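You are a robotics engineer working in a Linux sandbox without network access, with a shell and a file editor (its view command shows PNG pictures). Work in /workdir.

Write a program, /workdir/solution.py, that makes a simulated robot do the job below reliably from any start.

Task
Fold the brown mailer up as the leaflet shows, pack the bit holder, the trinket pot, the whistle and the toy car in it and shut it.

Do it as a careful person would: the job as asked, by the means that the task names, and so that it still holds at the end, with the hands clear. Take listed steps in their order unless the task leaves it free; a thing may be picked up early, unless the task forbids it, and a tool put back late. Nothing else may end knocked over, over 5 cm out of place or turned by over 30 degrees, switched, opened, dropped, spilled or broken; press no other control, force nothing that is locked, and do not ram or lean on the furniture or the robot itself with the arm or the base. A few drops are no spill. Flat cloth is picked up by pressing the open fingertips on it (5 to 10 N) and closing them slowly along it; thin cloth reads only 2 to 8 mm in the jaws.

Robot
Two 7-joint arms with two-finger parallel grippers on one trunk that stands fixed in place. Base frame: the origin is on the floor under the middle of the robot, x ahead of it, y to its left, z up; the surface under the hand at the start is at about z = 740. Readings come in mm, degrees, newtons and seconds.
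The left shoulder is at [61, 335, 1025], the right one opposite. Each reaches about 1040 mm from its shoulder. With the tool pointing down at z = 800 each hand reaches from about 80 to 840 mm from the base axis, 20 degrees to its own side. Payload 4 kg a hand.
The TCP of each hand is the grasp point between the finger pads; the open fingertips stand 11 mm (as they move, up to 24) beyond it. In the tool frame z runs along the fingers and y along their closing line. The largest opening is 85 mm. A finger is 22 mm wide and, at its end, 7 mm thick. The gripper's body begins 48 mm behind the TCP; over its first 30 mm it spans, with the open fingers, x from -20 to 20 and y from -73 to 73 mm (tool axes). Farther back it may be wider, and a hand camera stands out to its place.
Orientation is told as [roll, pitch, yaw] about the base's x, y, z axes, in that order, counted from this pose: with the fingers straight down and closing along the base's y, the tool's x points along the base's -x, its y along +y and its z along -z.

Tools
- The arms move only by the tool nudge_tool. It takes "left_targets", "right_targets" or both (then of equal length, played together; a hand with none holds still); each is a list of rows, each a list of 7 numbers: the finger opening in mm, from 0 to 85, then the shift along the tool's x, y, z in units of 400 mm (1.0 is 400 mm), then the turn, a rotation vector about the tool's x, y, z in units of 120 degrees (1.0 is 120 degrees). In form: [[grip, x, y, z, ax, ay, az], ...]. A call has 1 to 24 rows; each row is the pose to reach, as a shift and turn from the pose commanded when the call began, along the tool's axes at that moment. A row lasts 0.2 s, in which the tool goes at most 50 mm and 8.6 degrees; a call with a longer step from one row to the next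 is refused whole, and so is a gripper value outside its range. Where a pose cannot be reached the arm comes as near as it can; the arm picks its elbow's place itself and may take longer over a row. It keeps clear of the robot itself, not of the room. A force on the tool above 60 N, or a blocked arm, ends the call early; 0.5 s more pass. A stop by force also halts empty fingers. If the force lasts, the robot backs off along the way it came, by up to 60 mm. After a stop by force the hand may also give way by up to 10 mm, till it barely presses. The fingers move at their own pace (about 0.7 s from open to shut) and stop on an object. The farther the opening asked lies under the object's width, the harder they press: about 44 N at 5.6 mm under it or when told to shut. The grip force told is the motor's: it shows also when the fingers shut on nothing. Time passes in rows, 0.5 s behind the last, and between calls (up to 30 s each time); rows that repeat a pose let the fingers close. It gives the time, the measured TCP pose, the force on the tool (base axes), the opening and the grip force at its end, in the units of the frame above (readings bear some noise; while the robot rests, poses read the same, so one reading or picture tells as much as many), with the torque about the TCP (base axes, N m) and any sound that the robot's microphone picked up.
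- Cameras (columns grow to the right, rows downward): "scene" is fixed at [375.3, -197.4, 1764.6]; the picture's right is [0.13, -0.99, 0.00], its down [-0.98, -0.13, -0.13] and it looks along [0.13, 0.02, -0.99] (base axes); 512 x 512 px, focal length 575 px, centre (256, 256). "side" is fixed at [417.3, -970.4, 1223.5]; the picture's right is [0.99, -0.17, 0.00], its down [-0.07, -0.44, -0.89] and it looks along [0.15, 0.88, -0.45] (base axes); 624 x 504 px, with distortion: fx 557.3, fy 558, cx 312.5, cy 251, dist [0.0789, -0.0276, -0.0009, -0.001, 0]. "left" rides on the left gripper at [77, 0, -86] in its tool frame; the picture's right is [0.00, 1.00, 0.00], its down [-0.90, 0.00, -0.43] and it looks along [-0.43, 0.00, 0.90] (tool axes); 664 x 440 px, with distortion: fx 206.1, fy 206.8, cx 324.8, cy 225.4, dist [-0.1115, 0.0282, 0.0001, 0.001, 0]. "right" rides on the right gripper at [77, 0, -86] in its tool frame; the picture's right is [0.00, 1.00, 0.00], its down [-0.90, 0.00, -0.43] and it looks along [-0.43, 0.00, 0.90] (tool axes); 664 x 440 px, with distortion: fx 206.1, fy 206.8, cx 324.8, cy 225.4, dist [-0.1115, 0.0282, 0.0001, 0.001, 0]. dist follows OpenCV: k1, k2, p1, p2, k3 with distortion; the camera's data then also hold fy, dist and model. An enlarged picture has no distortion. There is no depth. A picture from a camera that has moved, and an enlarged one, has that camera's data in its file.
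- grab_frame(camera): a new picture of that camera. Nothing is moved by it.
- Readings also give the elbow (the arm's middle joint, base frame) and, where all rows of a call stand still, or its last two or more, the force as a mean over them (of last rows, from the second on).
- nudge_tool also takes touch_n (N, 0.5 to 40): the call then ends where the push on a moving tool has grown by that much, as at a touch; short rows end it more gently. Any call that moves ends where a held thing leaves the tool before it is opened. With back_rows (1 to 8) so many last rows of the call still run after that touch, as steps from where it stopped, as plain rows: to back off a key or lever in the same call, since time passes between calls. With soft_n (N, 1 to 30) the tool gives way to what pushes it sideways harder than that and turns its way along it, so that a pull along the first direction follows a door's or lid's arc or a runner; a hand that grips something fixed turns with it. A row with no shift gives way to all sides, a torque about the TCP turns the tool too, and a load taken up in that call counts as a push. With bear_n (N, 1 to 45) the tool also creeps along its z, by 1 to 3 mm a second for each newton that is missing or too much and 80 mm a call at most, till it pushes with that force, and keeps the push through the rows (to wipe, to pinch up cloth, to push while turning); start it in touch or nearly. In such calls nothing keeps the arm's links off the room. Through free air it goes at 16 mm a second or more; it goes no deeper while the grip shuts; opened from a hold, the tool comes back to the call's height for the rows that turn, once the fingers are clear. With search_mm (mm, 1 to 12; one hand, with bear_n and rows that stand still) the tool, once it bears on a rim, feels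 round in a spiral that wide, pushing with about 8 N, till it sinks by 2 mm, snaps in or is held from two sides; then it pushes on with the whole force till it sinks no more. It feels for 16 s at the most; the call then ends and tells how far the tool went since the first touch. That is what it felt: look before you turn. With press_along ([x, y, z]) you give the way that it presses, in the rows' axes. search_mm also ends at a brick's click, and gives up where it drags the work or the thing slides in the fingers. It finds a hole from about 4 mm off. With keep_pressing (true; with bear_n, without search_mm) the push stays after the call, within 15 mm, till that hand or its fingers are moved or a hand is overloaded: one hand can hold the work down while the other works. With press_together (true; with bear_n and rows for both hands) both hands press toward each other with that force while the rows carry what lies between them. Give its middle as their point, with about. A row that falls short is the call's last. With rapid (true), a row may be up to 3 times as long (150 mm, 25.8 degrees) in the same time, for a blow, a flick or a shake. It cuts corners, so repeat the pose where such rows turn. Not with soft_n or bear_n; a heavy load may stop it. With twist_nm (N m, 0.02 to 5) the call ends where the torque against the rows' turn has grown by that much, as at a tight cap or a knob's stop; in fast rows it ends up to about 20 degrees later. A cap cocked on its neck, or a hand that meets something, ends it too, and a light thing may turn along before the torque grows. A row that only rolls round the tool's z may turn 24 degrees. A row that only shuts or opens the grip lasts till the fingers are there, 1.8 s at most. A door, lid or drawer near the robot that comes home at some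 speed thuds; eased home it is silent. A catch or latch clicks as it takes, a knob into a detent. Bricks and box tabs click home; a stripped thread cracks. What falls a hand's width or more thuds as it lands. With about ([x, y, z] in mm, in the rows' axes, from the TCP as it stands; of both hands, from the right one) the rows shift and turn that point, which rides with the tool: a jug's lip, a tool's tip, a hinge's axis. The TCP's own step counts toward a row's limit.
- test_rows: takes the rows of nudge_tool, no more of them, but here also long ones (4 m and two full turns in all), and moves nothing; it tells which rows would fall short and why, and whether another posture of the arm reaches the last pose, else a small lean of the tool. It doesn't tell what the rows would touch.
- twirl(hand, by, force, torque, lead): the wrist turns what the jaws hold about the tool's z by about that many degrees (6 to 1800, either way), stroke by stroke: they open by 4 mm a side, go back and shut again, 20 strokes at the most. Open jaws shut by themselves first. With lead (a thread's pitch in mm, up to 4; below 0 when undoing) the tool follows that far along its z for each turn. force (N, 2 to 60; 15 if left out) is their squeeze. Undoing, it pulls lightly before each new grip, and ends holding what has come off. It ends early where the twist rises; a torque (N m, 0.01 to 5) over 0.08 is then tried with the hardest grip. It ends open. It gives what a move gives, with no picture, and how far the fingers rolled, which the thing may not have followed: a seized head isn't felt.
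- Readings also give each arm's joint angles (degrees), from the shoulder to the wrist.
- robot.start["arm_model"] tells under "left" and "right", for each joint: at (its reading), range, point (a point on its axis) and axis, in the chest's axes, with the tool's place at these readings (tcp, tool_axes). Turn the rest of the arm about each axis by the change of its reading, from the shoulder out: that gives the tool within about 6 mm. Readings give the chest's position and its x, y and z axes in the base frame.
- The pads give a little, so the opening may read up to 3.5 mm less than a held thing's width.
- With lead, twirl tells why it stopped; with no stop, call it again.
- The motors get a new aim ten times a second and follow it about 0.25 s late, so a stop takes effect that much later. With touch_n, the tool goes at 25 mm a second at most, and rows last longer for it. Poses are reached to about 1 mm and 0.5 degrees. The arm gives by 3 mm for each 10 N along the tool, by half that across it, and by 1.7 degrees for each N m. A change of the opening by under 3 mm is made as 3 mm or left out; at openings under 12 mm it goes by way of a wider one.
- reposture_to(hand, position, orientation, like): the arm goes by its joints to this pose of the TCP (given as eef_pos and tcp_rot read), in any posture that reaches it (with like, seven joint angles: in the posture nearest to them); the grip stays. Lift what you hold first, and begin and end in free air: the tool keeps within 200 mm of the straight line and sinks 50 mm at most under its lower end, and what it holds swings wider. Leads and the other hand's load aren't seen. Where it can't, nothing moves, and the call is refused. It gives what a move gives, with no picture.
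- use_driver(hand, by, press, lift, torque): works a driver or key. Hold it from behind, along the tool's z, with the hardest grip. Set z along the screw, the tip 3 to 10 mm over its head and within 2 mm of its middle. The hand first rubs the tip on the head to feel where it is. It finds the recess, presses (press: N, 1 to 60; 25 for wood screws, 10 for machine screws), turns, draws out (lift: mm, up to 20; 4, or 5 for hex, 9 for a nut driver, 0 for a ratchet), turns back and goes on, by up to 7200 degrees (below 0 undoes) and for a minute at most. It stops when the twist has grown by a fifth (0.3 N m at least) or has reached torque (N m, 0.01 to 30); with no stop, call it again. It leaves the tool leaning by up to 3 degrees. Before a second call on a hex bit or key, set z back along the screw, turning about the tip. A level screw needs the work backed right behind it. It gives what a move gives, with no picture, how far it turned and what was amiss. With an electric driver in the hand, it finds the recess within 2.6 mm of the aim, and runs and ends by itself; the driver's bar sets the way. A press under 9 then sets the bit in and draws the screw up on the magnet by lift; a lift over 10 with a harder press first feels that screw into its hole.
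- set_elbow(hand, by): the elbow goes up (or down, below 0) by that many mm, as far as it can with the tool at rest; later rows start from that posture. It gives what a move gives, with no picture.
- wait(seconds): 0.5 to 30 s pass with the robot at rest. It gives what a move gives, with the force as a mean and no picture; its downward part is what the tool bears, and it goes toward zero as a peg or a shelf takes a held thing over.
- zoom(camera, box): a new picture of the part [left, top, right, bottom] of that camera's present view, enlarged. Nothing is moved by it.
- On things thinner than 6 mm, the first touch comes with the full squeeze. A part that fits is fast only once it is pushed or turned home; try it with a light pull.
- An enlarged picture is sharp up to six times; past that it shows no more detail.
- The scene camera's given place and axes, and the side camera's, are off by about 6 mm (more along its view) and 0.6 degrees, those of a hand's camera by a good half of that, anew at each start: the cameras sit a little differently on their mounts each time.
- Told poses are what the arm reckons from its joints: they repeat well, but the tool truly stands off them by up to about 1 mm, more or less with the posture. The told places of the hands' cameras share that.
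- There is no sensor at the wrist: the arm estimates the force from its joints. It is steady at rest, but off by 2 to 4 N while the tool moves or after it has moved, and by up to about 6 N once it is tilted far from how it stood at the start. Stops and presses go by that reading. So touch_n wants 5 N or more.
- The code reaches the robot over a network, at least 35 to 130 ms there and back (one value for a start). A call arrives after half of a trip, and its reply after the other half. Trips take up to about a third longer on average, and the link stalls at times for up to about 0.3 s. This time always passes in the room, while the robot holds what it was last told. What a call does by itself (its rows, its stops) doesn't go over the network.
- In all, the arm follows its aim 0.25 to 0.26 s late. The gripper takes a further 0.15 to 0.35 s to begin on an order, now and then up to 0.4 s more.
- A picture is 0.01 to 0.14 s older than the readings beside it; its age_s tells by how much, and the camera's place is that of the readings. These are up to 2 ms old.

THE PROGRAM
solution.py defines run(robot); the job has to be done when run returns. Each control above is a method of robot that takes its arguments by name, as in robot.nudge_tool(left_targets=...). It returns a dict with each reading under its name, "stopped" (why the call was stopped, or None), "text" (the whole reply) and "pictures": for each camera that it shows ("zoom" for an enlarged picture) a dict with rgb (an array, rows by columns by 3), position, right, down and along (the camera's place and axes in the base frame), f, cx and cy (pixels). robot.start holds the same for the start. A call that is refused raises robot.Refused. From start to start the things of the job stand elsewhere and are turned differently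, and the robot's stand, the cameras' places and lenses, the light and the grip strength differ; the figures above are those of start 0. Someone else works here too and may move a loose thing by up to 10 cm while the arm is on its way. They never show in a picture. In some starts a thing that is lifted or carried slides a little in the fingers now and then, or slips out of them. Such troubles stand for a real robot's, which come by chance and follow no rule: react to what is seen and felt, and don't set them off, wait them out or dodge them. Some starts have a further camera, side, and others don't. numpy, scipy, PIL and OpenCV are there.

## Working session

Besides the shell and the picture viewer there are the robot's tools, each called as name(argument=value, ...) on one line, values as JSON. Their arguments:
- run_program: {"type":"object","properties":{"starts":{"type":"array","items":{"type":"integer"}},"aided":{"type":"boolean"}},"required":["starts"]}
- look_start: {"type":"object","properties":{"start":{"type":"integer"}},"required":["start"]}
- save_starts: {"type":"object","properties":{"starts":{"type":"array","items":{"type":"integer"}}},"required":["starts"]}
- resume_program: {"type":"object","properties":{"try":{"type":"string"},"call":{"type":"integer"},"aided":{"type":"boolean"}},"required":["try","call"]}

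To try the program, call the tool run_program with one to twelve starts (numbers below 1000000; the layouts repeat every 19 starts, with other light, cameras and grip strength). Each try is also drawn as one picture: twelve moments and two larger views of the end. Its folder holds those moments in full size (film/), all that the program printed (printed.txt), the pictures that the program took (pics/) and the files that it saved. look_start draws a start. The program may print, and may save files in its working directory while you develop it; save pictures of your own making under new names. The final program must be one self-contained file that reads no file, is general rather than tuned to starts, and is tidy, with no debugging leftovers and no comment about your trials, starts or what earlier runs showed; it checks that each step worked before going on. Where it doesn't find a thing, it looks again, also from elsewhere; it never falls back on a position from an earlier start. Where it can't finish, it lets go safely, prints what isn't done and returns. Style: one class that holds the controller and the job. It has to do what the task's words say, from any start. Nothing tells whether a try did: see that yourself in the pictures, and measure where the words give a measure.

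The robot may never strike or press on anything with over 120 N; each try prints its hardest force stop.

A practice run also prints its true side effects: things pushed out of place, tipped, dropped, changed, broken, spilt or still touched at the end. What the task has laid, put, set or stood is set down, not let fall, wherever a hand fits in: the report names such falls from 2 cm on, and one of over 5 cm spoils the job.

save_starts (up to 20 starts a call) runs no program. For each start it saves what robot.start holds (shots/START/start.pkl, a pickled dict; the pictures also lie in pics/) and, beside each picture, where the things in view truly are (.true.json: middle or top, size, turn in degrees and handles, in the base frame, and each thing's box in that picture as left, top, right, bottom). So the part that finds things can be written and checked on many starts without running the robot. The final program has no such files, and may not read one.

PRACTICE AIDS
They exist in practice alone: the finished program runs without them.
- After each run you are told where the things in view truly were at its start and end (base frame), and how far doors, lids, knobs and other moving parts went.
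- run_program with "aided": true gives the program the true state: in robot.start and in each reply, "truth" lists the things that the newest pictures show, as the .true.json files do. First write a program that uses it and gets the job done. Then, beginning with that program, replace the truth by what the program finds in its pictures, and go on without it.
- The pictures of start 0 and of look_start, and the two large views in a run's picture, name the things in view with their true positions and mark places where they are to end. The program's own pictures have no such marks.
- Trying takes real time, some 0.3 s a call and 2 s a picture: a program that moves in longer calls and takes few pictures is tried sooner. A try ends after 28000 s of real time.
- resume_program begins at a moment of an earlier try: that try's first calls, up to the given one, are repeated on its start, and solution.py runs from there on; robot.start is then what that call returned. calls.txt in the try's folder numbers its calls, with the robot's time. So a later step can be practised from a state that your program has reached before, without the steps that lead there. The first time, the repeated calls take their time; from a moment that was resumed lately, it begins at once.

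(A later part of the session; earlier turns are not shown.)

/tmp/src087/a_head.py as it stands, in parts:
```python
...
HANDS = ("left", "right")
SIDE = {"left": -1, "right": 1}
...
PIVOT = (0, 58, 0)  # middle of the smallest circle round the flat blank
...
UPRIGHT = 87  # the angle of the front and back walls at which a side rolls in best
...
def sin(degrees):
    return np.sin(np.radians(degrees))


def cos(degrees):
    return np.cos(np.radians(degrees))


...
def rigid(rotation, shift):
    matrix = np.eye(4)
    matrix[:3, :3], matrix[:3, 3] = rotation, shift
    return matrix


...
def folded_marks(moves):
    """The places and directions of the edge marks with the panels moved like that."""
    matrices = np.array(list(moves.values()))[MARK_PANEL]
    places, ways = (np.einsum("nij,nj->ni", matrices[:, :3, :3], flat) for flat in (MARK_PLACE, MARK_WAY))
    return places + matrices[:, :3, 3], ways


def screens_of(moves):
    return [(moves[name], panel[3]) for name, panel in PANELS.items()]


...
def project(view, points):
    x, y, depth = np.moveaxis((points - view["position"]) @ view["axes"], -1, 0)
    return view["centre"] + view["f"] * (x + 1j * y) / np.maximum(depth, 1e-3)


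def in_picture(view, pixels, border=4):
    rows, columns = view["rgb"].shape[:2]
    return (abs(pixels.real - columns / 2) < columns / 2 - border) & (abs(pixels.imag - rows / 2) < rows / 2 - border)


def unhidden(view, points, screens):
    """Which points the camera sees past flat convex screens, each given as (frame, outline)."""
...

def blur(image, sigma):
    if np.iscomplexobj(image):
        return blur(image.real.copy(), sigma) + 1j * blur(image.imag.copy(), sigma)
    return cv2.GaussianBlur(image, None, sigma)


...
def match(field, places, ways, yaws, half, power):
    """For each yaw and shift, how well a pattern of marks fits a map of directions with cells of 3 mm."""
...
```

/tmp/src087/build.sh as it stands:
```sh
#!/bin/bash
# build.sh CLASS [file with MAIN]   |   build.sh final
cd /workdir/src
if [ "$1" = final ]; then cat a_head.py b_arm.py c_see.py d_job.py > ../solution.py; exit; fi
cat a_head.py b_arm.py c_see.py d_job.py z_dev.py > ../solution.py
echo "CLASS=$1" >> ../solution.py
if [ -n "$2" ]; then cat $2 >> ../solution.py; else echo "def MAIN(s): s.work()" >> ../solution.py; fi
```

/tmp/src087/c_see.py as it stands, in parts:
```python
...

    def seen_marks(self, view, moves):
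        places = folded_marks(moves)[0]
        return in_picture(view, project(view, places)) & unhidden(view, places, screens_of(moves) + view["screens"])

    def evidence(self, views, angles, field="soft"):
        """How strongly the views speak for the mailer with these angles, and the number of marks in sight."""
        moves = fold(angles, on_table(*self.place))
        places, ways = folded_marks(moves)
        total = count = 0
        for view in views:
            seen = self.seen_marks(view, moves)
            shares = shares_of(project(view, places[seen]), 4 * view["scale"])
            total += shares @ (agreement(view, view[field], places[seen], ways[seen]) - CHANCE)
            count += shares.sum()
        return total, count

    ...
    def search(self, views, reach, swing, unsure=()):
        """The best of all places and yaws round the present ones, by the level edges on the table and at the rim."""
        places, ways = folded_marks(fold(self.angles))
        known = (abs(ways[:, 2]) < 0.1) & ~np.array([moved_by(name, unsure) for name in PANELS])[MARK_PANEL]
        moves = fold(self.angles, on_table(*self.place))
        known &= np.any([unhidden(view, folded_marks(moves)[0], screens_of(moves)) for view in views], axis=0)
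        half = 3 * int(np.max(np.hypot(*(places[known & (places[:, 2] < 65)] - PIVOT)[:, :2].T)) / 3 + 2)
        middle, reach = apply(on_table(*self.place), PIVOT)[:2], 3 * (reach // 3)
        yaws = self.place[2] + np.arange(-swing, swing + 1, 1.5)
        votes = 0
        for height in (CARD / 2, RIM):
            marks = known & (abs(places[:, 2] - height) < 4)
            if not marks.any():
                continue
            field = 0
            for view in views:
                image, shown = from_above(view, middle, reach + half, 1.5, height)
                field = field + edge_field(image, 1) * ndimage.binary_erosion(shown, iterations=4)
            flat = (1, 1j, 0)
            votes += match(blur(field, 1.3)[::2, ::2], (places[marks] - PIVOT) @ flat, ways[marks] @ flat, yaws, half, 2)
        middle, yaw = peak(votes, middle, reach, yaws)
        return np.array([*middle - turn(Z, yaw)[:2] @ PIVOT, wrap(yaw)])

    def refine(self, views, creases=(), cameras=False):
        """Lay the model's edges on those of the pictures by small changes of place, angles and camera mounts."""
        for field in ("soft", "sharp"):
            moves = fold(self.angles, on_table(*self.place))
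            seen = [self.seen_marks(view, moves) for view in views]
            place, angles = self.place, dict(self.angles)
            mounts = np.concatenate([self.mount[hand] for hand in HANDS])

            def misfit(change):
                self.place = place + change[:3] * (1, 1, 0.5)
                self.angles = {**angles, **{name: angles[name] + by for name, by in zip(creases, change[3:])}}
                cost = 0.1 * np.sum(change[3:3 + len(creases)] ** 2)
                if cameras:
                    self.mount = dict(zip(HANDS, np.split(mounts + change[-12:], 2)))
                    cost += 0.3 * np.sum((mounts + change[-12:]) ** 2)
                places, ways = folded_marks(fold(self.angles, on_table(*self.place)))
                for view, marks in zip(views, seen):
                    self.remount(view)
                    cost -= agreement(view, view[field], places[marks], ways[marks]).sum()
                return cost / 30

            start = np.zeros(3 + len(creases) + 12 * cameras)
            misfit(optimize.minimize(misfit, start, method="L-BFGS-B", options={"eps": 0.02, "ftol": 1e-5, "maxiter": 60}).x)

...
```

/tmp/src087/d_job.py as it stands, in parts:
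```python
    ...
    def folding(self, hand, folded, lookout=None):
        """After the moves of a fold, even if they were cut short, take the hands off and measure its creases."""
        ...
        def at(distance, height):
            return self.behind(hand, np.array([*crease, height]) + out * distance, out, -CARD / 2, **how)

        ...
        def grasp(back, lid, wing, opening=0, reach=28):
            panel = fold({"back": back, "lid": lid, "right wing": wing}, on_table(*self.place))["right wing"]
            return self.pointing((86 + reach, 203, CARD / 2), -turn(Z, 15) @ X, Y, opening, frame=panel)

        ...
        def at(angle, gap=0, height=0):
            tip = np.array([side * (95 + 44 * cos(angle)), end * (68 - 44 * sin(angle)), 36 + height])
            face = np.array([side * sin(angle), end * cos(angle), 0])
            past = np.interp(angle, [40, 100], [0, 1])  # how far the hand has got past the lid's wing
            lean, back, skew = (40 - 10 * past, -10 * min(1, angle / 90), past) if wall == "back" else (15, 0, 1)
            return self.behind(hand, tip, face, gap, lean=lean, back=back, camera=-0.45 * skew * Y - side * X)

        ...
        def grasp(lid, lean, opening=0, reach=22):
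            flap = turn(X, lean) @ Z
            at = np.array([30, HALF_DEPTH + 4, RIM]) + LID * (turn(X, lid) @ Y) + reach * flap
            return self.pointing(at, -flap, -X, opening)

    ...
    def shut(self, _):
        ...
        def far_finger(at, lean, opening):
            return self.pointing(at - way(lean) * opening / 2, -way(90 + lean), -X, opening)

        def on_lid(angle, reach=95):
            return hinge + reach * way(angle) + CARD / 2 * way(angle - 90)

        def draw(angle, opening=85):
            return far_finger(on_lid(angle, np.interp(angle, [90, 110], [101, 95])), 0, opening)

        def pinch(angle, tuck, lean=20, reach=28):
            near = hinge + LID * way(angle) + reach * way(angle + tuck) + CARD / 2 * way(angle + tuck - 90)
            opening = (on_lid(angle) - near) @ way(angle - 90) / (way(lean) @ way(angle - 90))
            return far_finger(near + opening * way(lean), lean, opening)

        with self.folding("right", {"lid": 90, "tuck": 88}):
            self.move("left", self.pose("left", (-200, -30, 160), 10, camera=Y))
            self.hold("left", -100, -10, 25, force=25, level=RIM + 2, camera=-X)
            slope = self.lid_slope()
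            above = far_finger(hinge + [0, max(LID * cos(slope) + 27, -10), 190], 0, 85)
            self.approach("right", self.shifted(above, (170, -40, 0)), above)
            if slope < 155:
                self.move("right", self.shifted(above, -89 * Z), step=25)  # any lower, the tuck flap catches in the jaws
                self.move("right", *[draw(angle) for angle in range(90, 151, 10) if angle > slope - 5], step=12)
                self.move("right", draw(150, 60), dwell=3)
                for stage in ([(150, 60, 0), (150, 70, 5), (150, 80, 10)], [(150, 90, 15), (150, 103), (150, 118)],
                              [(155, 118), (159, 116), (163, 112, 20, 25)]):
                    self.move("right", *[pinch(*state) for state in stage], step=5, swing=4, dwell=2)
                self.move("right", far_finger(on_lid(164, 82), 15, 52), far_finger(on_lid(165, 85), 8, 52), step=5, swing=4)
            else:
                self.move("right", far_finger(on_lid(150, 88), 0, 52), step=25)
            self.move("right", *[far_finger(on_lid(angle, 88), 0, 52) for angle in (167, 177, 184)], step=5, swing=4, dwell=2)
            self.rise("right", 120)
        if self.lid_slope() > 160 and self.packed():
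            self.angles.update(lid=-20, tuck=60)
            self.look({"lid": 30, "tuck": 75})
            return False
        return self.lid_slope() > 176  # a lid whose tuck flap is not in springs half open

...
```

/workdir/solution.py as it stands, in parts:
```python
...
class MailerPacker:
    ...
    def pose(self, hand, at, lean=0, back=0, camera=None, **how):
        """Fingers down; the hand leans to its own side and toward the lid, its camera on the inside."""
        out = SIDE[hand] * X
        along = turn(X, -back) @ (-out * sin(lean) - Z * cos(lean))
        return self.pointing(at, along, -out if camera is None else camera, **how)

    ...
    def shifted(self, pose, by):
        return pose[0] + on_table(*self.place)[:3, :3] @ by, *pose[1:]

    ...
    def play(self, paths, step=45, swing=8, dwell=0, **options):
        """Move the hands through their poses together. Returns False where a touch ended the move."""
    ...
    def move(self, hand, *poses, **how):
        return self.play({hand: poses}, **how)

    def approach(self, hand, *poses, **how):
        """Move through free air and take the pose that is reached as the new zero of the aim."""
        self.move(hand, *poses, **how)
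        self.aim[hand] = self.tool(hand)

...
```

```bash
cd /workdir; grep -HE '\] [0-9]+ (go_over|lower|carry) .*(left the tool|heard)' runs/0[78]*/log.txt | cut -c1-230 | head -20; echo; grep -h 'packed' runs/087*/log.txt | awk 'NF>7' | head -30; for f in c_see:18 c_see:35 c_see:90 c_see:116 c_see:181 d_job:116 d_job:122 d_job:123 d_job:168 d_job:255 d_job:281 d_job:380 d_job:419 d_job:425 d_job:428; do sed -n "${f#*:}p" src/${f%:*}.py; done
```

```text
  packed {'TC': 2, 'whistle': 4, 'BH': 1, 'TP': 2}
  packed {'TC': 4, 'whistle': 2, 'BH': 1, 'TP': 1}
  packed {'TC': 4, 'whistle': 4, 'BH': 1, 'TP': 2}
  packed {'whistle': 5, 'TC': 4, 'BH': 1, 'TP': 3}
  packed {'whistle': 2, 'TC': 3, 'BH': 1, 'TP': 1}
  packed {'TC': 3, 'whistle': 4, 'BH': 1, 'TP': 3}
  packed {'TC': 1, 'whistle': 4, 'BH': 1, 'TP': 3}
  packed {'TC': 5, 'whistle': 4, 'BH': 0, 'TP': 2}
            box = np.clip([pixels.real.min(), pixels.imag.min(), pixels.real.max(), pixels.imag.max()], 0, np.tile(whole[2:], 2))
            view["screens"] += [(rigid(rotation[:, [1, 2, 0]], position + x * rotation[:, 0]), outline) for x in (-16, 14)]
            votes += match(blur(field, 1.3)[::2, ::2], (places[marks] - PIVOT) @ flat, ways[marks] @ flat, yaws, half, 2)
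            misfit(optimize.minimize(misfit, start, method="L-BFGS-B", options={"eps": 0.02, "ftol": 1e-5, "maxiter": 60}).x)
        self.play({hand: [self.pose(hand, (SIDE[hand] * 130, -130, 190), 0, -10, camera=Y, frame=frame)] for hand in HANDS})
        """Push a fingertip into the cut edge of a flat panel and lift the edge by friction, till it rests well off the table."""
            self.move(hand, at(length + 6, -2.5), at(length - 2, -2), at(length - deep, -1), at(length - deep, -0.3), step=5)
            self.move(hand, *[at(length * cos(a) - deep * cos(a / 1.5), (length - 6) * sin(a)) for a in range(7, 43, 7)])
            self.move("right", grasp(back, lid, wing, 40, 65), grasp(back, lid, wing, 40, 48), grasp(back, lid, raised, 34))
            lack, skew = UPRIGHT - (self.angles["front"] + self.angles["back"]) / 2, self.angles["front"] - self.angles["back"]
            place = (SIDE[hand] * (x + opening / 2 * cos(lean)), -4 + 46 * tilt, z - opening / 2 * sin(lean) + 10 * tilt)
            self.approach("right", self.shifted(grasp(slope, tilt, 70, 100), (150, -40, 0)), grasp(slope, tilt, 70, 100))
                self.move("right", self.shifted(above, -89 * Z), step=25)  # any lower, the tuck flap catches in the jaws
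                self.move("right", far_finger(on_lid(164, 82), 15, 52), far_finger(on_lid(165, 85), 8, 52), step=5, swing=4)
            self.move("right", *[far_finger(on_lid(angle, 88), 0, 52) for angle in (167, 177, 184)], step=5, swing=4, dwell=2)
```

```bash
cd /workdir; python - <<'E'
def sub(path, pairs):
    s = open(path).read()
    for a, b in pairs:
        assert s.count(a) == 1, a
        s = s.replace(a, b)
    open(path, 'w').write(s)
sub('src/c_see.py', [
('''            box = np.clip([pixels.real.min(), pixels.imag.min(), pixels.real.max(), pixels.imag.max()], 0, np.tile(whole[2:], 2))
''','''            box = [pixels.real.min(), pixels.imag.min(), pixels.real.max(), pixels.imag.max()]
            box = np.clip(box, 0, np.tile(whole[2:], 2))
'''),
('''            view["screens"] += [(rigid(rotation[:, [1, 2, 0]], position + x * rotation[:, 0]), outline) for x in (-16, 14)]
''','''            for x in (-16, 14):
                view["screens"].append((rigid(rotation[:, [1, 2, 0]], position + x * rotation[:, 0]), outline))
'''),
('''            flat = (1, 1j, 0)
            votes += match(blur(field, 1.3)[::2, ::2], (places[marks] - PIVOT) @ flat, ways[marks] @ flat, yaws, half, 2)
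''','''            pattern = (places[marks] - PIVOT) @ (1, 1j, 0), ways[marks] @ (1, 1j, 0)
            votes += match(blur(field, 1.3)[::2, ::2], *pattern, yaws, half, 2)
'''),
('''            misfit(optimize.minimize(misfit, start, method="L-BFGS-B", options={"eps": 0.02, "ftol": 1e-5, "maxiter": 60}).x)
''','''            options = {"eps": 0.02, "ftol": 1e-5, "maxiter": 60}
            misfit(optimize.minimize(misfit, start, method="L-BFGS-B", options=options).x)
'''),
('''        self.play({hand: [self.pose(hand, (SIDE[hand] * 130, -130, 190), 0, -10, camera=Y, frame=frame)] for hand in HANDS})
''','''        self.play({hand: [self.pose(hand, (SIDE[hand] * 130, -130, 190), 0, -10, camera=Y, frame=frame)]
                   for hand in HANDS})
'''),
('''    def seen_marks(self, view, moves):
        places = folded_marks(moves)[0]
        return in_picture(view, project(view, places)) & unhidden(view, places, screens_of(moves) + view["screens"])

''',''),
('seen = self.seen_marks(view, moves)','seen = seen_marks(view, moves)'),
('seen = [self.seen_marks(view, moves) for','seen = [seen_marks(view, moves) for'),
])
sub('src/a_head.py', [
('''def blur(image, sigma):
''','''def seen_marks(view, moves):
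    """Which edge marks of the mailer the view shows."""
    places = folded_marks(moves)[0]
    return in_picture(view, project(view, places)) & unhidden(view, places, screens_of(moves) + view["screens"])


def blur(image, sigma):
'''),
])
sub('src/d_job.py', [
('"""Push a fingertip into the cut edge of a flat panel and lift the edge by friction, till it rests well off the table."""',
 '"""Push a fingertip against the cut edge of a flat panel and lift it by friction, till it stays up."""'),
('''            self.move(hand, at(length + 6, -2.5), at(length - 2, -2), at(length - deep, -1), at(length - deep, -0.3), step=5)
            self.move(hand, *[at(length * cos(a) - deep * cos(a / 1.5), (length - 6) * sin(a)) for a in range(7, 43, 7)])
''','''            self.move(hand, at(length + 6, -2.5), at(length - 2, -2), at(length - deep, -1), at(length - deep, -0.3),
                      step=5)
            self.move(hand, *[at(length * cos(a) - deep * cos(a / 1.5), (length - 6) * sin(a))
                              for a in range(7, 43, 7)])
'''),
('''            self.move("right", grasp(back, lid, wing, 40, 65), grasp(back, lid, wing, 40, 48), grasp(back, lid, raised, 34))
''','''            self.move("right", *[grasp(back, lid, wing, 40, reach) for reach in (65, 48)], grasp(back, lid, raised, 34))
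'''),
('''            lack, skew = UPRIGHT - (self.angles["front"] + self.angles["back"]) / 2, self.angles["front"] - self.angles["back"]
''','''            front, back = self.angles["front"], self.angles["back"]
            lack, skew = UPRIGHT - (front + back) / 2, front - back
'''),
('''            place = (SIDE[hand] * (x + opening / 2 * cos(lean)), -4 + 46 * tilt, z - opening / 2 * sin(lean) + 10 * tilt)
''','''            half = opening / 2
            place = (SIDE[hand] * (x + half * cos(lean)), -4 + 46 * tilt, z - half * sin(lean) + 10 * tilt)
'''),
('''            self.approach("right", self.shifted(grasp(slope, tilt, 70, 100), (150, -40, 0)), grasp(slope, tilt, 70, 100))
''','''            above = grasp(slope, tilt, 70, 100)
            self.approach("right", self.shifted(above, (150, -40, 0)), above)
'''),
('  # any lower, the tuck flap catches in the jaws','  # the tuck flap stays clear of the jaws'),
('''                self.move("right", far_finger(on_lid(164, 82), 15, 52), far_finger(on_lid(165, 85), 8, 52), step=5, swing=4)
''','''                self.move("right", push(164, 82, 15), push(165, 85, 8), step=5, swing=4)
'''),
('''self.move("right", far_finger(on_lid(150, 88), 0, 52), step=25)''','''self.move("right", push(150), step=25)'''),
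('''            self.move("right", *[far_finger(on_lid(angle, 88), 0, 52) for angle in (167, 177, 184)], step=5, swing=4, dwell=2)
''','''            self.move("right", *map(push, (167, 177, 184)), step=5, swing=4, dwell=2)
'''),
('''        with self.folding("right", {"lid": 90, "tuck": 88}):
''','''        def push(angle, reach=88, lean=0):
            return far_finger(on_lid(angle, reach), lean, 52)

        with self.folding("right", {"lid": 90, "tuck": 88}):
'''),
])
E
grep -n seen_marks dev/*.py | head; awk 'length>120{print FILENAME": "FNR": "length}' src/[a-d]_*.py; src/build.sh final; python -c "
import importlib.util as u
s=u.spec_from_file_location('s','solution.py'); m=u.module_from_spec(s); s.loader.exec_module(m); print('ok')"; grep -nE 'truth|open\(|pickle|Dev' solution.py; cp -r src /tmp/src088; cp solution.py /tmp/final088.py
```

```text
dev/vis.py:20:    mv=fold(s.angles,on_table(*s.place)); P,W=folded_marks(mv); seen=s.seen_marks(v,mv); im=cv2.resize(v['rgb'],None,fx=k,fy=k,interpolation=cv2.INTER_CUBIC)
ok
```

run_program(starts=[190,191,193,194,197,199,201,202,204,205,206])

```text
start 190: the program ran to its end; ended at 904 s after 551 calls; force stops 0; side effects: none; picture: runs/088_start190/film.png
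truly, at the start (base frame, mm): brown mailer middle [473.0, -189.0, 741.0], turned 143.0 degrees; bit holder middle [431.0, 65.0, 753.0], turned -87.0 degrees; brown mailer inside top [471.0, -192.0, 743.0], turned 143.0 degrees; trinket pot middle [530.0, 50.0, 753.0], turned -80.0 degrees; whistle middle [479.0, 86.0, 752.0], turned -95.0 degrees; toy car middle [590.0, 75.0, 754.0], turned -84.0 degrees; order tray middle [505.0, 70.0, 746.0], turned -90.0 degrees; brown mailer left back ear middle [517.0, -333.0, 741.0], turned to 0.0 degrees (shut 90.0, open 0.0); brown mailer left wall top middle [601.0, -285.0, 741.0], turned to 0.0 degrees (shut 90.0, open 0.0); brown mailer left inner wall middle [626.0, -304.0, 741.0], turned to 0.0 degrees (shut 90.0, open 0.0); brown mailer left outer wall middle [575.0, -266.0, 741.0], turned to 0.0 degrees (shut 90.0, open 0.0); brown mailer left lid wing middle [450.0, -398.0, 741.0], turned to 0.0 degrees (shut 90.0, open 0.0); brown mailer back wall middle [418.0, -261.0, 741.0], turned to -0.0 degrees (shut 90.0, open 0.0); brown mailer left front ear middle [624.0, -191.0, 741.0], turned to -0.0 degrees (shut 90.0, open 0.0); brown mailer lid middle [365.0, -332.0, 741.0], turned to 0.0 degrees (shut 90.0, open 0.0); brown mailer right front ear middle [429.0, -44.0, 741.0], turned to -0.0 degrees (shut 90.0, open 0.0)
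truly, at the end (base frame, mm): brown mailer middle [478.0, -176.0, 741.0], turned -97.0 degrees; bit holder middle [484.0, -128.0, 752.0], turned -97.0 degrees; brown mailer inside top [482.0, -176.0, 743.0], turned -97.0 degrees; trinket pot middle [510.0, -180.0, 752.0], turned 142.0 degrees; whistle middle [454.0, -171.0, 751.0], turned -175.0 degrees; toy car middle [471.0, -227.0, 753.0], turned -97.0 degrees; brown mailer left wall top middle [490.0, -81.0, 800.0], turned to 82.5 degrees (shut 90.0, open 0.0); brown mailer right wall top middle [466.0, -270.0, 800.0], turned to 83.7 degrees (shut 90.0, open 0.0); order tray middle [507.0, 70.0, 746.0], turned -90.0 degrees; brown mailer left outer wall middle [490.0, -78.0, 771.0], turned to 89.6 degrees (shut 90.0, open 0.0); brown mailer right outer wall middle [466.0, -273.0, 771.0], turned to 89.6 degrees (shut 90.0, open 0.0); brown mailer left lid wing middle [488.0, -90.0, 776.0], turned to 91.7 degrees (shut 90.0, open 0.0); brown mailer left inner wall middle [489.0, -85.0, 772.0], turned to 96.7 degrees (shut 90.0, open 0.0); brown mailer left front ear middle [455.0, -77.0, 770.0], turned to 89.5 degrees (shut 90.0, open 0.0); brown mailer right lid wing middle [467.0, -262.0, 776.0], turned to 89.9 degrees (shut 90.0, open 0.0); brown mailer right front ear middle [432.0, -266.0, 770.0], turned to 89.5 degrees (shut 90.0, open 0.0)
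truly, parts that move: brown mailer left back ear turns from 90 (shut) to 0 (open) degrees: 0 at the start, -10.3 to 129 on the way, 89.6 at the end; brown mailer left wall top turns from 90 (shut) to 0 (open) degrees: 0 at the start, 0 to 98 on the way, 82.5 at the end; brown mailer left inner wall turns from 90 (shut) to 0 (open) degrees: 0 at the start, 0 to 109.6 on the way, 96.7 at the end; brown mailer left outer wall turns from 90 (shut) to 0 (open) degrees: 0 at the start, 0 to 101.6 on the way, 89.6 at the end; brown mailer left lid wing turns from 90 (shut) to 0 (open) degrees: 0 at the start, -0.1 to 158.3 on the way, 91.7 at the end; brown mailer back wall turns from 90 (shut) to 0 (open) degrees: -0 at the start, -0 to 139.6 on the way, 91.2 at the end; brown mailer left front ear turns from 90 (shut) to 0 (open) degrees: -0 at the start, -0 to 130.4 on the way, 89.5 at the end; brown mailer lid turns from 90 (shut) to 0 (open) degrees: 0 at the start, -69.5 to 91 on the way, 91 at the end
The mailer is folded, packed and shut.

start 191: the program ran to its end; ended at 860 s after 535 calls; force stops 0; side effects: none; picture: runs/088_start191/film.png
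truly, at the start (base frame, mm): brown mailer middle [398.0, -311.0, 741.0], turned -85.0 degrees; bit holder middle [435.0, 142.0, 753.0], turned -98.0 degrees; brown mailer inside top [402.0, -311.0, 743.0], turned -85.0 degrees; trinket pot middle [530.0, 109.0, 753.0], turned -91.0 degrees; whistle middle [487.0, 155.0, 752.0], turned -106.0 degrees; toy car middle [593.0, 123.0, 754.0], turned -95.0 degrees; order tray middle [509.0, 134.0, 746.0], turned -101.0 degrees; brown mailer left back ear middle [477.0, -182.0, 741.0], turned to 0.0 degrees (shut 90.0, open 0.0); brown mailer back wall middle [488.0, -304.0, 741.0], turned to -0.0 degrees (shut 90.0, open 0.0); brown mailer left lid wing middle [569.0, -189.0, 741.0], turned to 0.0 degrees (shut 90.0, open 0.0); brown mailer lid middle [577.0, -297.0, 741.0], turned to 0.0 degrees (shut 90.0, open 0.0); brown mailer left outer wall middle [387.0, -184.0, 741.0], turned to 0.0 degrees (shut 90.0, open 0.0); brown mailer left wall top middle [385.0, -152.0, 741.0], turned to 0.0 degrees (shut 90.0, open 0.0); brown mailer left inner wall middle [382.0, -120.0, 741.0], turned to 0.0 degrees (shut 90.0, open 0.0); brown mailer tuck flap middle [662.0, -290.0, 741.0], turned to -0.0 degrees (shut 90.0, open 0.0); brown mailer left front ear middle [299.0, -197.0, 741.0], turned to -0.0 degrees (shut 90.0, open 0.0)
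truly, at the end (base frame, mm): brown mailer middle [506.0, -134.0, 741.0], turned -95.0 degrees; bit holder middle [509.0, -85.0, 752.0], turned -95.0 degrees; brown mailer inside top [510.0, -134.0, 743.0], turned -95.0 degrees; trinket pot middle [539.0, -136.0, 752.0], turned 145.0 degrees; whistle middle [480.0, -129.0, 751.0], turned 179.0 degrees; toy car middle [501.0, -184.0, 753.0], turned -95.0 degrees; brown mailer right wall top middle [497.0, -229.0, 800.0], turned to 84.5 degrees (shut 90.0, open 0.0); brown mailer left wall top middle [514.0, -39.0, 800.0], turned to 83.3 degrees (shut 90.0, open 0.0); brown mailer right outer wall middle [497.0, -232.0, 771.0], turned to 89.5 degrees (shut 90.0, open 0.0); brown mailer left outer wall middle [514.0, -36.0, 771.0], turned to 89.6 degrees (shut 90.0, open 0.0); brown mailer right lid wing middle [498.0, -221.0, 776.0], turned to 89.3 degrees (shut 90.0, open 0.0); order tray middle [510.0, 133.0, 746.0], turned -101.0 degrees; brown mailer right front ear middle [463.0, -226.0, 770.0], turned to 89.5 degrees (shut 90.0, open 0.0); brown mailer left lid wing middle [513.0, -47.0, 776.0], turned to 89.0 degrees (shut 90.0, open 0.0); brown mailer right inner wall middle [497.0, -225.0, 772.0], turned to 94.8 degrees (shut 90.0, open 0.0); brown mailer left inner wall middle [514.0, -43.0, 772.0], turned to 96.0 degrees (shut 90.0, open 0.0)
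truly, parts that move: brown mailer left back ear turns from 90 (shut) to 0 (open) degrees: 0 at the start, -11.3 to 129.6 on the way, 89.6 at the end; brown mailer back wall turns from 90 (shut) to 0 (open) degrees: -0 at the start, -0 to 140.2 on the way, 91.2 at the end; brown mailer left lid wing turns from 90 (shut) to 0 (open) degrees: 0 at the start, 0 to 153.8 on the way, 89 at the end; brown mailer lid turns from 90 (shut) to 0 (open) degrees: 0 at the start, -67.6 to 91 on the way, 91 at the end; brown mailer left outer wall turns from 90 (shut) to 0 (open) degrees: 0 at the start, 0 to 101.6 on the way, 89.6 at the end; brown mailer left wall top turns from 90 (shut) to 0 (open) degrees: 0 at the start, -0.1 to 98 on the way, 83.3 at the end; brown mailer left inner wall turns from 90 (shut) to 0 (open) degrees: 0 at the start, 0 to 109.5 on the way, 96 at the end; brown mailer tuck flap turns from 90 (shut) to 0 (open) degrees: -0 at the start, -0 to 112.8 on the way, 88.6 at the end
A move was cut short: the toy car is not in the jaws
The mailer is folded, packed and shut.

start 193: the program ran to its end; ended at 871 s after 508 calls; force stops 0; side effects: none; picture: runs/088_start193/film.png
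truly, at the start (base frame, mm): brown mailer middle [439.0, -163.0, 741.0], turned -78.0 degrees; bit holder middle [431.0, 165.0, 753.0], turned -87.0 degrees; brown mailer inside top [443.0, -163.0, 743.0], turned -78.0 degrees; trinket pot middle [530.0, 150.0, 753.0], turned -80.0 degrees; whistle middle [479.0, 187.0, 752.0], turned -95.0 degrees; toy car middle [590.0, 175.0, 754.0], turned -84.0 degrees; brown mailer back wall middle [527.0, -145.0, 741.0], turned to -0.0 degrees (shut 90.0, open 0.0); brown mailer lid middle [614.0, -126.0, 741.0], turned to -0.0 degrees (shut 90.0, open 0.0); order tray middle [505.0, 170.0, 746.0], turned -90.0 degrees; brown mailer right back ear middle [551.0, -265.0, 741.0], turned to 0.0 degrees (shut 90.0, open 0.0); brown mailer left back ear middle [501.0, -25.0, 741.0], turned to 0.0 degrees (shut 90.0, open 0.0); brown mailer right lid wing middle [638.0, -232.0, 741.0], turned to 0.0 degrees (shut 90.0, open 0.0); brown mailer left lid wing middle [593.0, -20.0, 741.0], turned to 0.0 degrees (shut 90.0, open 0.0); brown mailer right outer wall middle [465.0, -288.0, 741.0], turned to 0.0 degrees (shut 90.0, open 0.0); brown mailer left outer wall middle [412.0, -39.0, 741.0], turned to 0.0 degrees (shut 90.0, open 0.0); brown mailer front wall middle [350.0, -182.0, 741.0], turned to 0.0 degrees (shut 90.0, open 0.0)
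truly, at the end (base frame, mm): brown mailer middle [515.0, -123.0, 741.0], turned -89.0 degrees; bit holder middle [514.0, -74.0, 752.0], turned -90.0 degrees; brown mailer inside top [519.0, -123.0, 743.0], turned -89.0 degrees; trinket pot middle [549.0, -123.0, 752.0], turned 150.0 degrees; whistle middle [490.0, -122.0, 751.0], turned -174.0 degrees; toy car middle [514.0, -174.0, 753.0], turned -90.0 degrees; brown mailer left wall top middle [513.0, -28.0, 800.0], turned to 82.4 degrees (shut 90.0, open 0.0); brown mailer right wall top middle [517.0, -218.0, 800.0], turned to 83.8 degrees (shut 90.0, open 0.0); brown mailer left outer wall middle [513.0, -25.0, 771.0], turned to 89.6 degrees (shut 90.0, open 0.0); brown mailer right outer wall middle [517.0, -222.0, 771.0], turned to 89.6 degrees (shut 90.0, open 0.0); brown mailer right front ear middle [482.0, -219.0, 770.0], turned to 89.5 degrees (shut 90.0, open 0.0); brown mailer left lid wing middle [513.0, -36.0, 776.0], turned to 90.8 degrees (shut 90.0, open 0.0); brown mailer left inner wall middle [514.0, -32.0, 772.0], turned to 96.8 degrees (shut 90.0, open 0.0); brown mailer right lid wing middle [516.0, -210.0, 776.0], turned to 90.7 degrees (shut 90.0, open 0.0); brown mailer right inner wall middle [517.0, -214.0, 772.0], turned to 95.4 degrees (shut 90.0, open 0.0); brown mailer left front ear middle [479.0, -29.0, 770.0], turned to 89.5 degrees (shut 90.0, open 0.0)
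truly, parts that move: brown mailer back wall turns from 90 (shut) to 0 (open) degrees: -0 at the start, -0 to 137.2 on the way, 91.2 at the end; brown mailer lid turns from 90 (shut) to 0 (open) degrees: -0 at the start, -67.9 to 91.1 on the way, 91 at the end; brown mailer right back ear turns from 90 (shut) to 0 (open) degrees: 0 at the start, -5.3 to 128.8 on the way, 89.5 at the end; brown mailer left back ear turns from 90 (shut) to 0 (open) degrees: 0 at the start, -5.3 to 129.4 on the way, 89.6 at the end; brown mailer right lid wing turns from 90 (shut) to 0 (open) degrees: 0 at the start, -10.1 to 157 on the way, 90.7 at the end; brown mailer left lid wing turns from 90 (shut) to 0 (open) degrees: 0 at the start, -1 to 158.5 on the way, 90.8 at the end; brown mailer right outer wall turns from 90 (shut) to 0 (open) degrees: 0 at the start, 0 to 96.5 on the way, 89.6 at the end; brown mailer left outer wall turns from 90 (shut) to 0 (open) degrees: 0 at the start, 0 to 99.6 on the way, 89.6 at the end
The mailer is folded, packed and shut.

start 194: the program ran to its end; ended at 874 s after 519 calls; force stops 0; side effects: none; picture: runs/088_start194/film.png
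truly, at the start (base frame, mm): brown mailer middle [440.0, -222.0, 741.0], turned -80.0 degrees; bit holder middle [430.0, 127.0, 753.0], turned -83.0 degrees; brown mailer inside top [444.0, -221.0, 743.0], turned -80.0 degrees; trinket pot middle [529.0, 119.0, 753.0], turned -76.0 degrees; whistle middle [476.0, 151.0, 752.0], turned -91.0 degrees; toy car middle [587.0, 148.0, 754.0], turned -80.0 degrees; order tray middle [503.0, 137.0, 746.0], turned -86.0 degrees; brown mailer right outer wall middle [461.0, -348.0, 741.0], turned to 0.0 degrees (shut 90.0, open 0.0); brown mailer back wall middle [529.0, -207.0, 741.0], turned to -0.0 degrees (shut 90.0, open 0.0); brown mailer right back ear middle [548.0, -328.0, 741.0], turned to 0.0 degrees (shut 90.0, open 0.0); brown mailer right wall top middle [466.0, -380.0, 741.0], turned to 0.0 degrees (shut 90.0, open 0.0); brown mailer front wall middle [351.0, -237.0, 741.0], turned to 0.0 degrees (shut 90.0, open 0.0); brown mailer right front ear middle [372.0, -357.0, 741.0], turned to -0.0 degrees (shut 90.0, open 0.0); brown mailer right inner wall middle [472.0, -411.0, 741.0], turned to 0.0 degrees (shut 90.0, open 0.0); brown mailer lid middle [617.0, -192.0, 741.0], turned to -0.0 degrees (shut 90.0, open 0.0); brown mailer right lid wing middle [636.0, -299.0, 741.0], turned to 0.0 degrees (shut 90.0, open 0.0)
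truly, at the end (base frame, mm): brown mailer middle [507.0, -115.0, 741.0], turned -92.0 degrees; bit holder middle [507.0, -68.0, 752.0], turned -92.0 degrees; brown mailer inside top [511.0, -115.0, 743.0], turned -92.0 degrees; trinket pot middle [537.0, -118.0, 752.0], turned 148.0 degrees; whistle middle [480.0, -113.0, 751.0], turned -176.0 degrees; toy car middle [503.0, -167.0, 753.0], turned -92.0 degrees; brown mailer right wall top middle [503.0, -210.0, 800.0], turned to 83.7 degrees (shut 90.0, open 0.0); brown mailer left wall top middle [510.0, -20.0, 800.0], turned to 82.8 degrees (shut 90.0, open 0.0); order tray middle [503.0, 137.0, 746.0], turned -86.0 degrees; brown mailer right outer wall middle [503.0, -213.0, 771.0], turned to 89.6 degrees (shut 90.0, open 0.0); brown mailer left outer wall middle [511.0, -16.0, 771.0], turned to 89.6 degrees (shut 90.0, open 0.0); brown mailer right lid wing middle [504.0, -201.0, 776.0], turned to 90.9 degrees (shut 90.0, open 0.0); brown mailer right front ear middle [469.0, -209.0, 770.0], turned to 89.5 degrees (shut 90.0, open 0.0); brown mailer right inner wall middle [504.0, -206.0, 772.0], turned to 95.6 degrees (shut 90.0, open 0.0); brown mailer left lid wing middle [510.0, -28.0, 776.0], turned to 91.3 degrees (shut 90.0, open 0.0); brown mailer left inner wall middle [510.0, -23.0, 772.0], turned to 96.5 degrees (shut 90.0, open 0.0)
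truly, parts that move: brown mailer right outer wall turns from 90 (shut) to 0 (open) degrees: 0 at the start, 0 to 96.8 on the way, 89.6 at the end; brown mailer back wall turns from 90 (shut) to 0 (open) degrees: -0 at the start, -0 to 140.3 on the way, 91.1 at the end; brown mailer right back ear turns from 90 (shut) to 0 (open) degrees: 0 at the start, -11.6 to 130.1 on the way, 89.5 at the end; brown mailer right wall top turns from 90 (shut) to 0 (open) degrees: 0 at the start, 0 to 98.1 on the way, 83.7 at the end; brown mailer front wall turns from 90 (shut) to 0 (open) degrees: 0 at the start, 0 to 133 on the way, 89.3 at the end; brown mailer right front ear turns from 90 (shut) to 0 (open) degrees: -0 at the start, -0 to 130.9 on the way, 89.5 at the end; brown mailer right inner wall turns from 90 (shut) to 0 (open) degrees: 0 at the start, 0 to 109.6 on the way, 95.6 at the end; brown mailer lid turns from 90 (shut) to 0 (open) degrees: -0 at the start, -67.8 to 91.1 on the way, 91.1 at the end
The mailer is folded, packed and shut.

start 197: the program ran to its end; ended at 871 s after 513 calls; force stops 0; side effects: none; picture: runs/088_start197/film.png
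truly, at the start (base frame, mm): brown mailer middle [441.0, -163.0, 741.0], turned -121.0 degrees; bit holder middle [431.0, 165.0, 753.0], turned -91.0 degrees; brown mailer inside top [444.0, -165.0, 743.0], turned -121.0 degrees; trinket pot middle [528.0, 143.0, 753.0], turned -84.0 degrees; whistle middle [480.0, 183.0, 752.0], turned -99.0 degrees; toy car middle [590.0, 163.0, 754.0], turned -88.0 degrees; brown mailer back wall middle [518.0, -210.0, 741.0], turned to -0.0 degrees (shut 90.0, open 0.0); brown mailer lid middle [594.0, -256.0, 741.0], turned to -0.0 degrees (shut 90.0, open 0.0); brown mailer left back ear middle [580.0, -105.0, 741.0], turned to 0.0 degrees (shut 90.0, open 0.0); brown mailer left lid wing middle [651.0, -164.0, 741.0], turned to 0.0 degrees (shut 90.0, open 0.0); brown mailer right back ear middle [453.0, -314.0, 741.0], turned to 0.0 degrees (shut 90.0, open 0.0); brown mailer right lid wing middle [539.0, -349.0, 741.0], turned to 0.0 degrees (shut 90.0, open 0.0); brown mailer tuck flap middle [667.0, -301.0, 741.0], turned to -0.0 degrees (shut 90.0, open 0.0); brown mailer left outer wall middle [507.0, -54.0, 741.0], turned to 0.0 degrees (shut 90.0, open 0.0); brown mailer right outer wall middle [374.0, -272.0, 741.0], turned to 0.0 degrees (shut 90.0, open 0.0); brown mailer left wall top middle [524.0, -26.0, 741.0], turned to 0.0 degrees (shut 90.0, open 0.0)
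truly, at the end (base frame, mm): brown mailer middle [514.0, -112.0, 741.0], turned -96.0 degrees; bit holder middle [519.0, -63.0, 752.0], turned -97.0 degrees; brown mailer inside top [518.0, -113.0, 743.0], turned -96.0 degrees; trinket pot middle [546.0, -116.0, 752.0], turned 145.0 degrees; whistle middle [489.0, -105.0, 751.0], turned -169.0 degrees; toy car middle [507.0, -162.0, 753.0], turned -97.0 degrees; brown mailer right wall top middle [504.0, -207.0, 800.0], turned to 82.8 degrees (shut 90.0, open 0.0); brown mailer left wall top middle [524.0, -17.0, 800.0], turned to 82.7 degrees (shut 90.0, open 0.0); brown mailer right outer wall middle [503.0, -210.0, 771.0], turned to 89.6 degrees (shut 90.0, open 0.0); brown mailer left outer wall middle [524.0, -14.0, 771.0], turned to 89.6 degrees (shut 90.0, open 0.0); brown mailer right front ear middle [469.0, -203.0, 770.0], turned to 89.5 degrees (shut 90.0, open 0.0); brown mailer right lid wing middle [504.0, -198.0, 776.0], turned to 90.5 degrees (shut 90.0, open 0.0); brown mailer left lid wing middle [523.0, -25.0, 776.0], turned to 89.7 degrees (shut 90.0, open 0.0); brown mailer right inner wall middle [504.0, -203.0, 772.0], turned to 96.4 degrees (shut 90.0, open 0.0); brown mailer left inner wall middle [523.0, -21.0, 772.0], turned to 96.6 degrees (shut 90.0, open 0.0); brown mailer left front ear middle [489.0, -14.0, 770.0], turned to 89.5 degrees (shut 90.0, open 0.0)
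truly, parts that move: brown mailer back wall turns from 90 (shut) to 0 (open) degrees: -0 at the start, -0 to 137.6 on the way, 91.2 at the end; brown mailer lid turns from 90 (shut) to 0 (open) degrees: -0 at the start, -67.4 to 91 on the way, 91 at the end; brown mailer left back ear turns from 90 (shut) to 0 (open) degrees: 0 at the start, -6 to 129.2 on the way, 89.6 at the end; brown mailer left lid wing turns from 90 (shut) to 0 (open) degrees: 0 at the start, -0.1 to 155 on the way, 89.7 at the end; brown mailer right back ear turns from 90 (shut) to 0 (open) degrees: 0 at the start, -6 to 129.3 on the way, 89.5 at the end; brown mailer right lid wing turns from 90 (shut) to 0 (open) degrees: 0 at the start, -9.2 to 156.9 on the way, 90.5 at the end; brown mailer tuck flap turns from 90 (shut) to 0 (open) degrees: -0 at the start, -0 to 110.9 on the way, 88.6 at the end; brown mailer left outer wall turns from 90 (shut) to 0 (open) degrees: 0 at the start, 0 to 99.7 on the way, 89.6 at the end
The mailer is folded, packed and shut.

start 199: the program ran to its end; ended at 921 s after 538 calls; force stops 0; side effects: none; picture: runs/088_start199/film.png
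truly, at the start (base frame, mm): brown mailer middle [408.0, -154.0, 741.0], turned -109.0 degrees; bit holder middle [429.0, 165.0, 753.0], turned -81.0 degrees; brown mailer inside top [412.0, -156.0, 743.0], turned -109.0 degrees; trinket pot middle [529.0, 160.0, 753.0], turned -74.0 degrees; whistle middle [475.0, 191.0, 752.0], turned -89.0 degrees; toy car middle [586.0, 191.0, 754.0], turned -78.0 degrees; brown mailer back wall middle [494.0, -184.0, 741.0], turned to -0.0 degrees (shut 90.0, open 0.0); brown mailer lid middle [578.0, -213.0, 741.0], turned to -0.0 degrees (shut 90.0, open 0.0); brown mailer left back ear middle [533.0, -68.0, 741.0], turned to 0.0 degrees (shut 90.0, open 0.0); brown mailer left lid wing middle [615.0, -111.0, 741.0], turned to 0.0 degrees (shut 90.0, open 0.0); order tray middle [502.0, 178.0, 746.0], turned -84.0 degrees; brown mailer left outer wall middle [450.0, -34.0, 741.0], turned to 0.0 degrees (shut 90.0, open 0.0); brown mailer left wall top middle [461.0, -3.0, 741.0], turned to 0.0 degrees (shut 90.0, open 0.0); brown mailer right back ear middle [453.0, -299.0, 741.0], turned to 0.0 degrees (shut 90.0, open 0.0); brown mailer tuck flap middle [658.0, -241.0, 741.0], turned to -0.0 degrees (shut 90.0, open 0.0); brown mailer right lid wing middle [544.0, -316.0, 741.0], turned to 0.0 degrees (shut 90.0, open 0.0)
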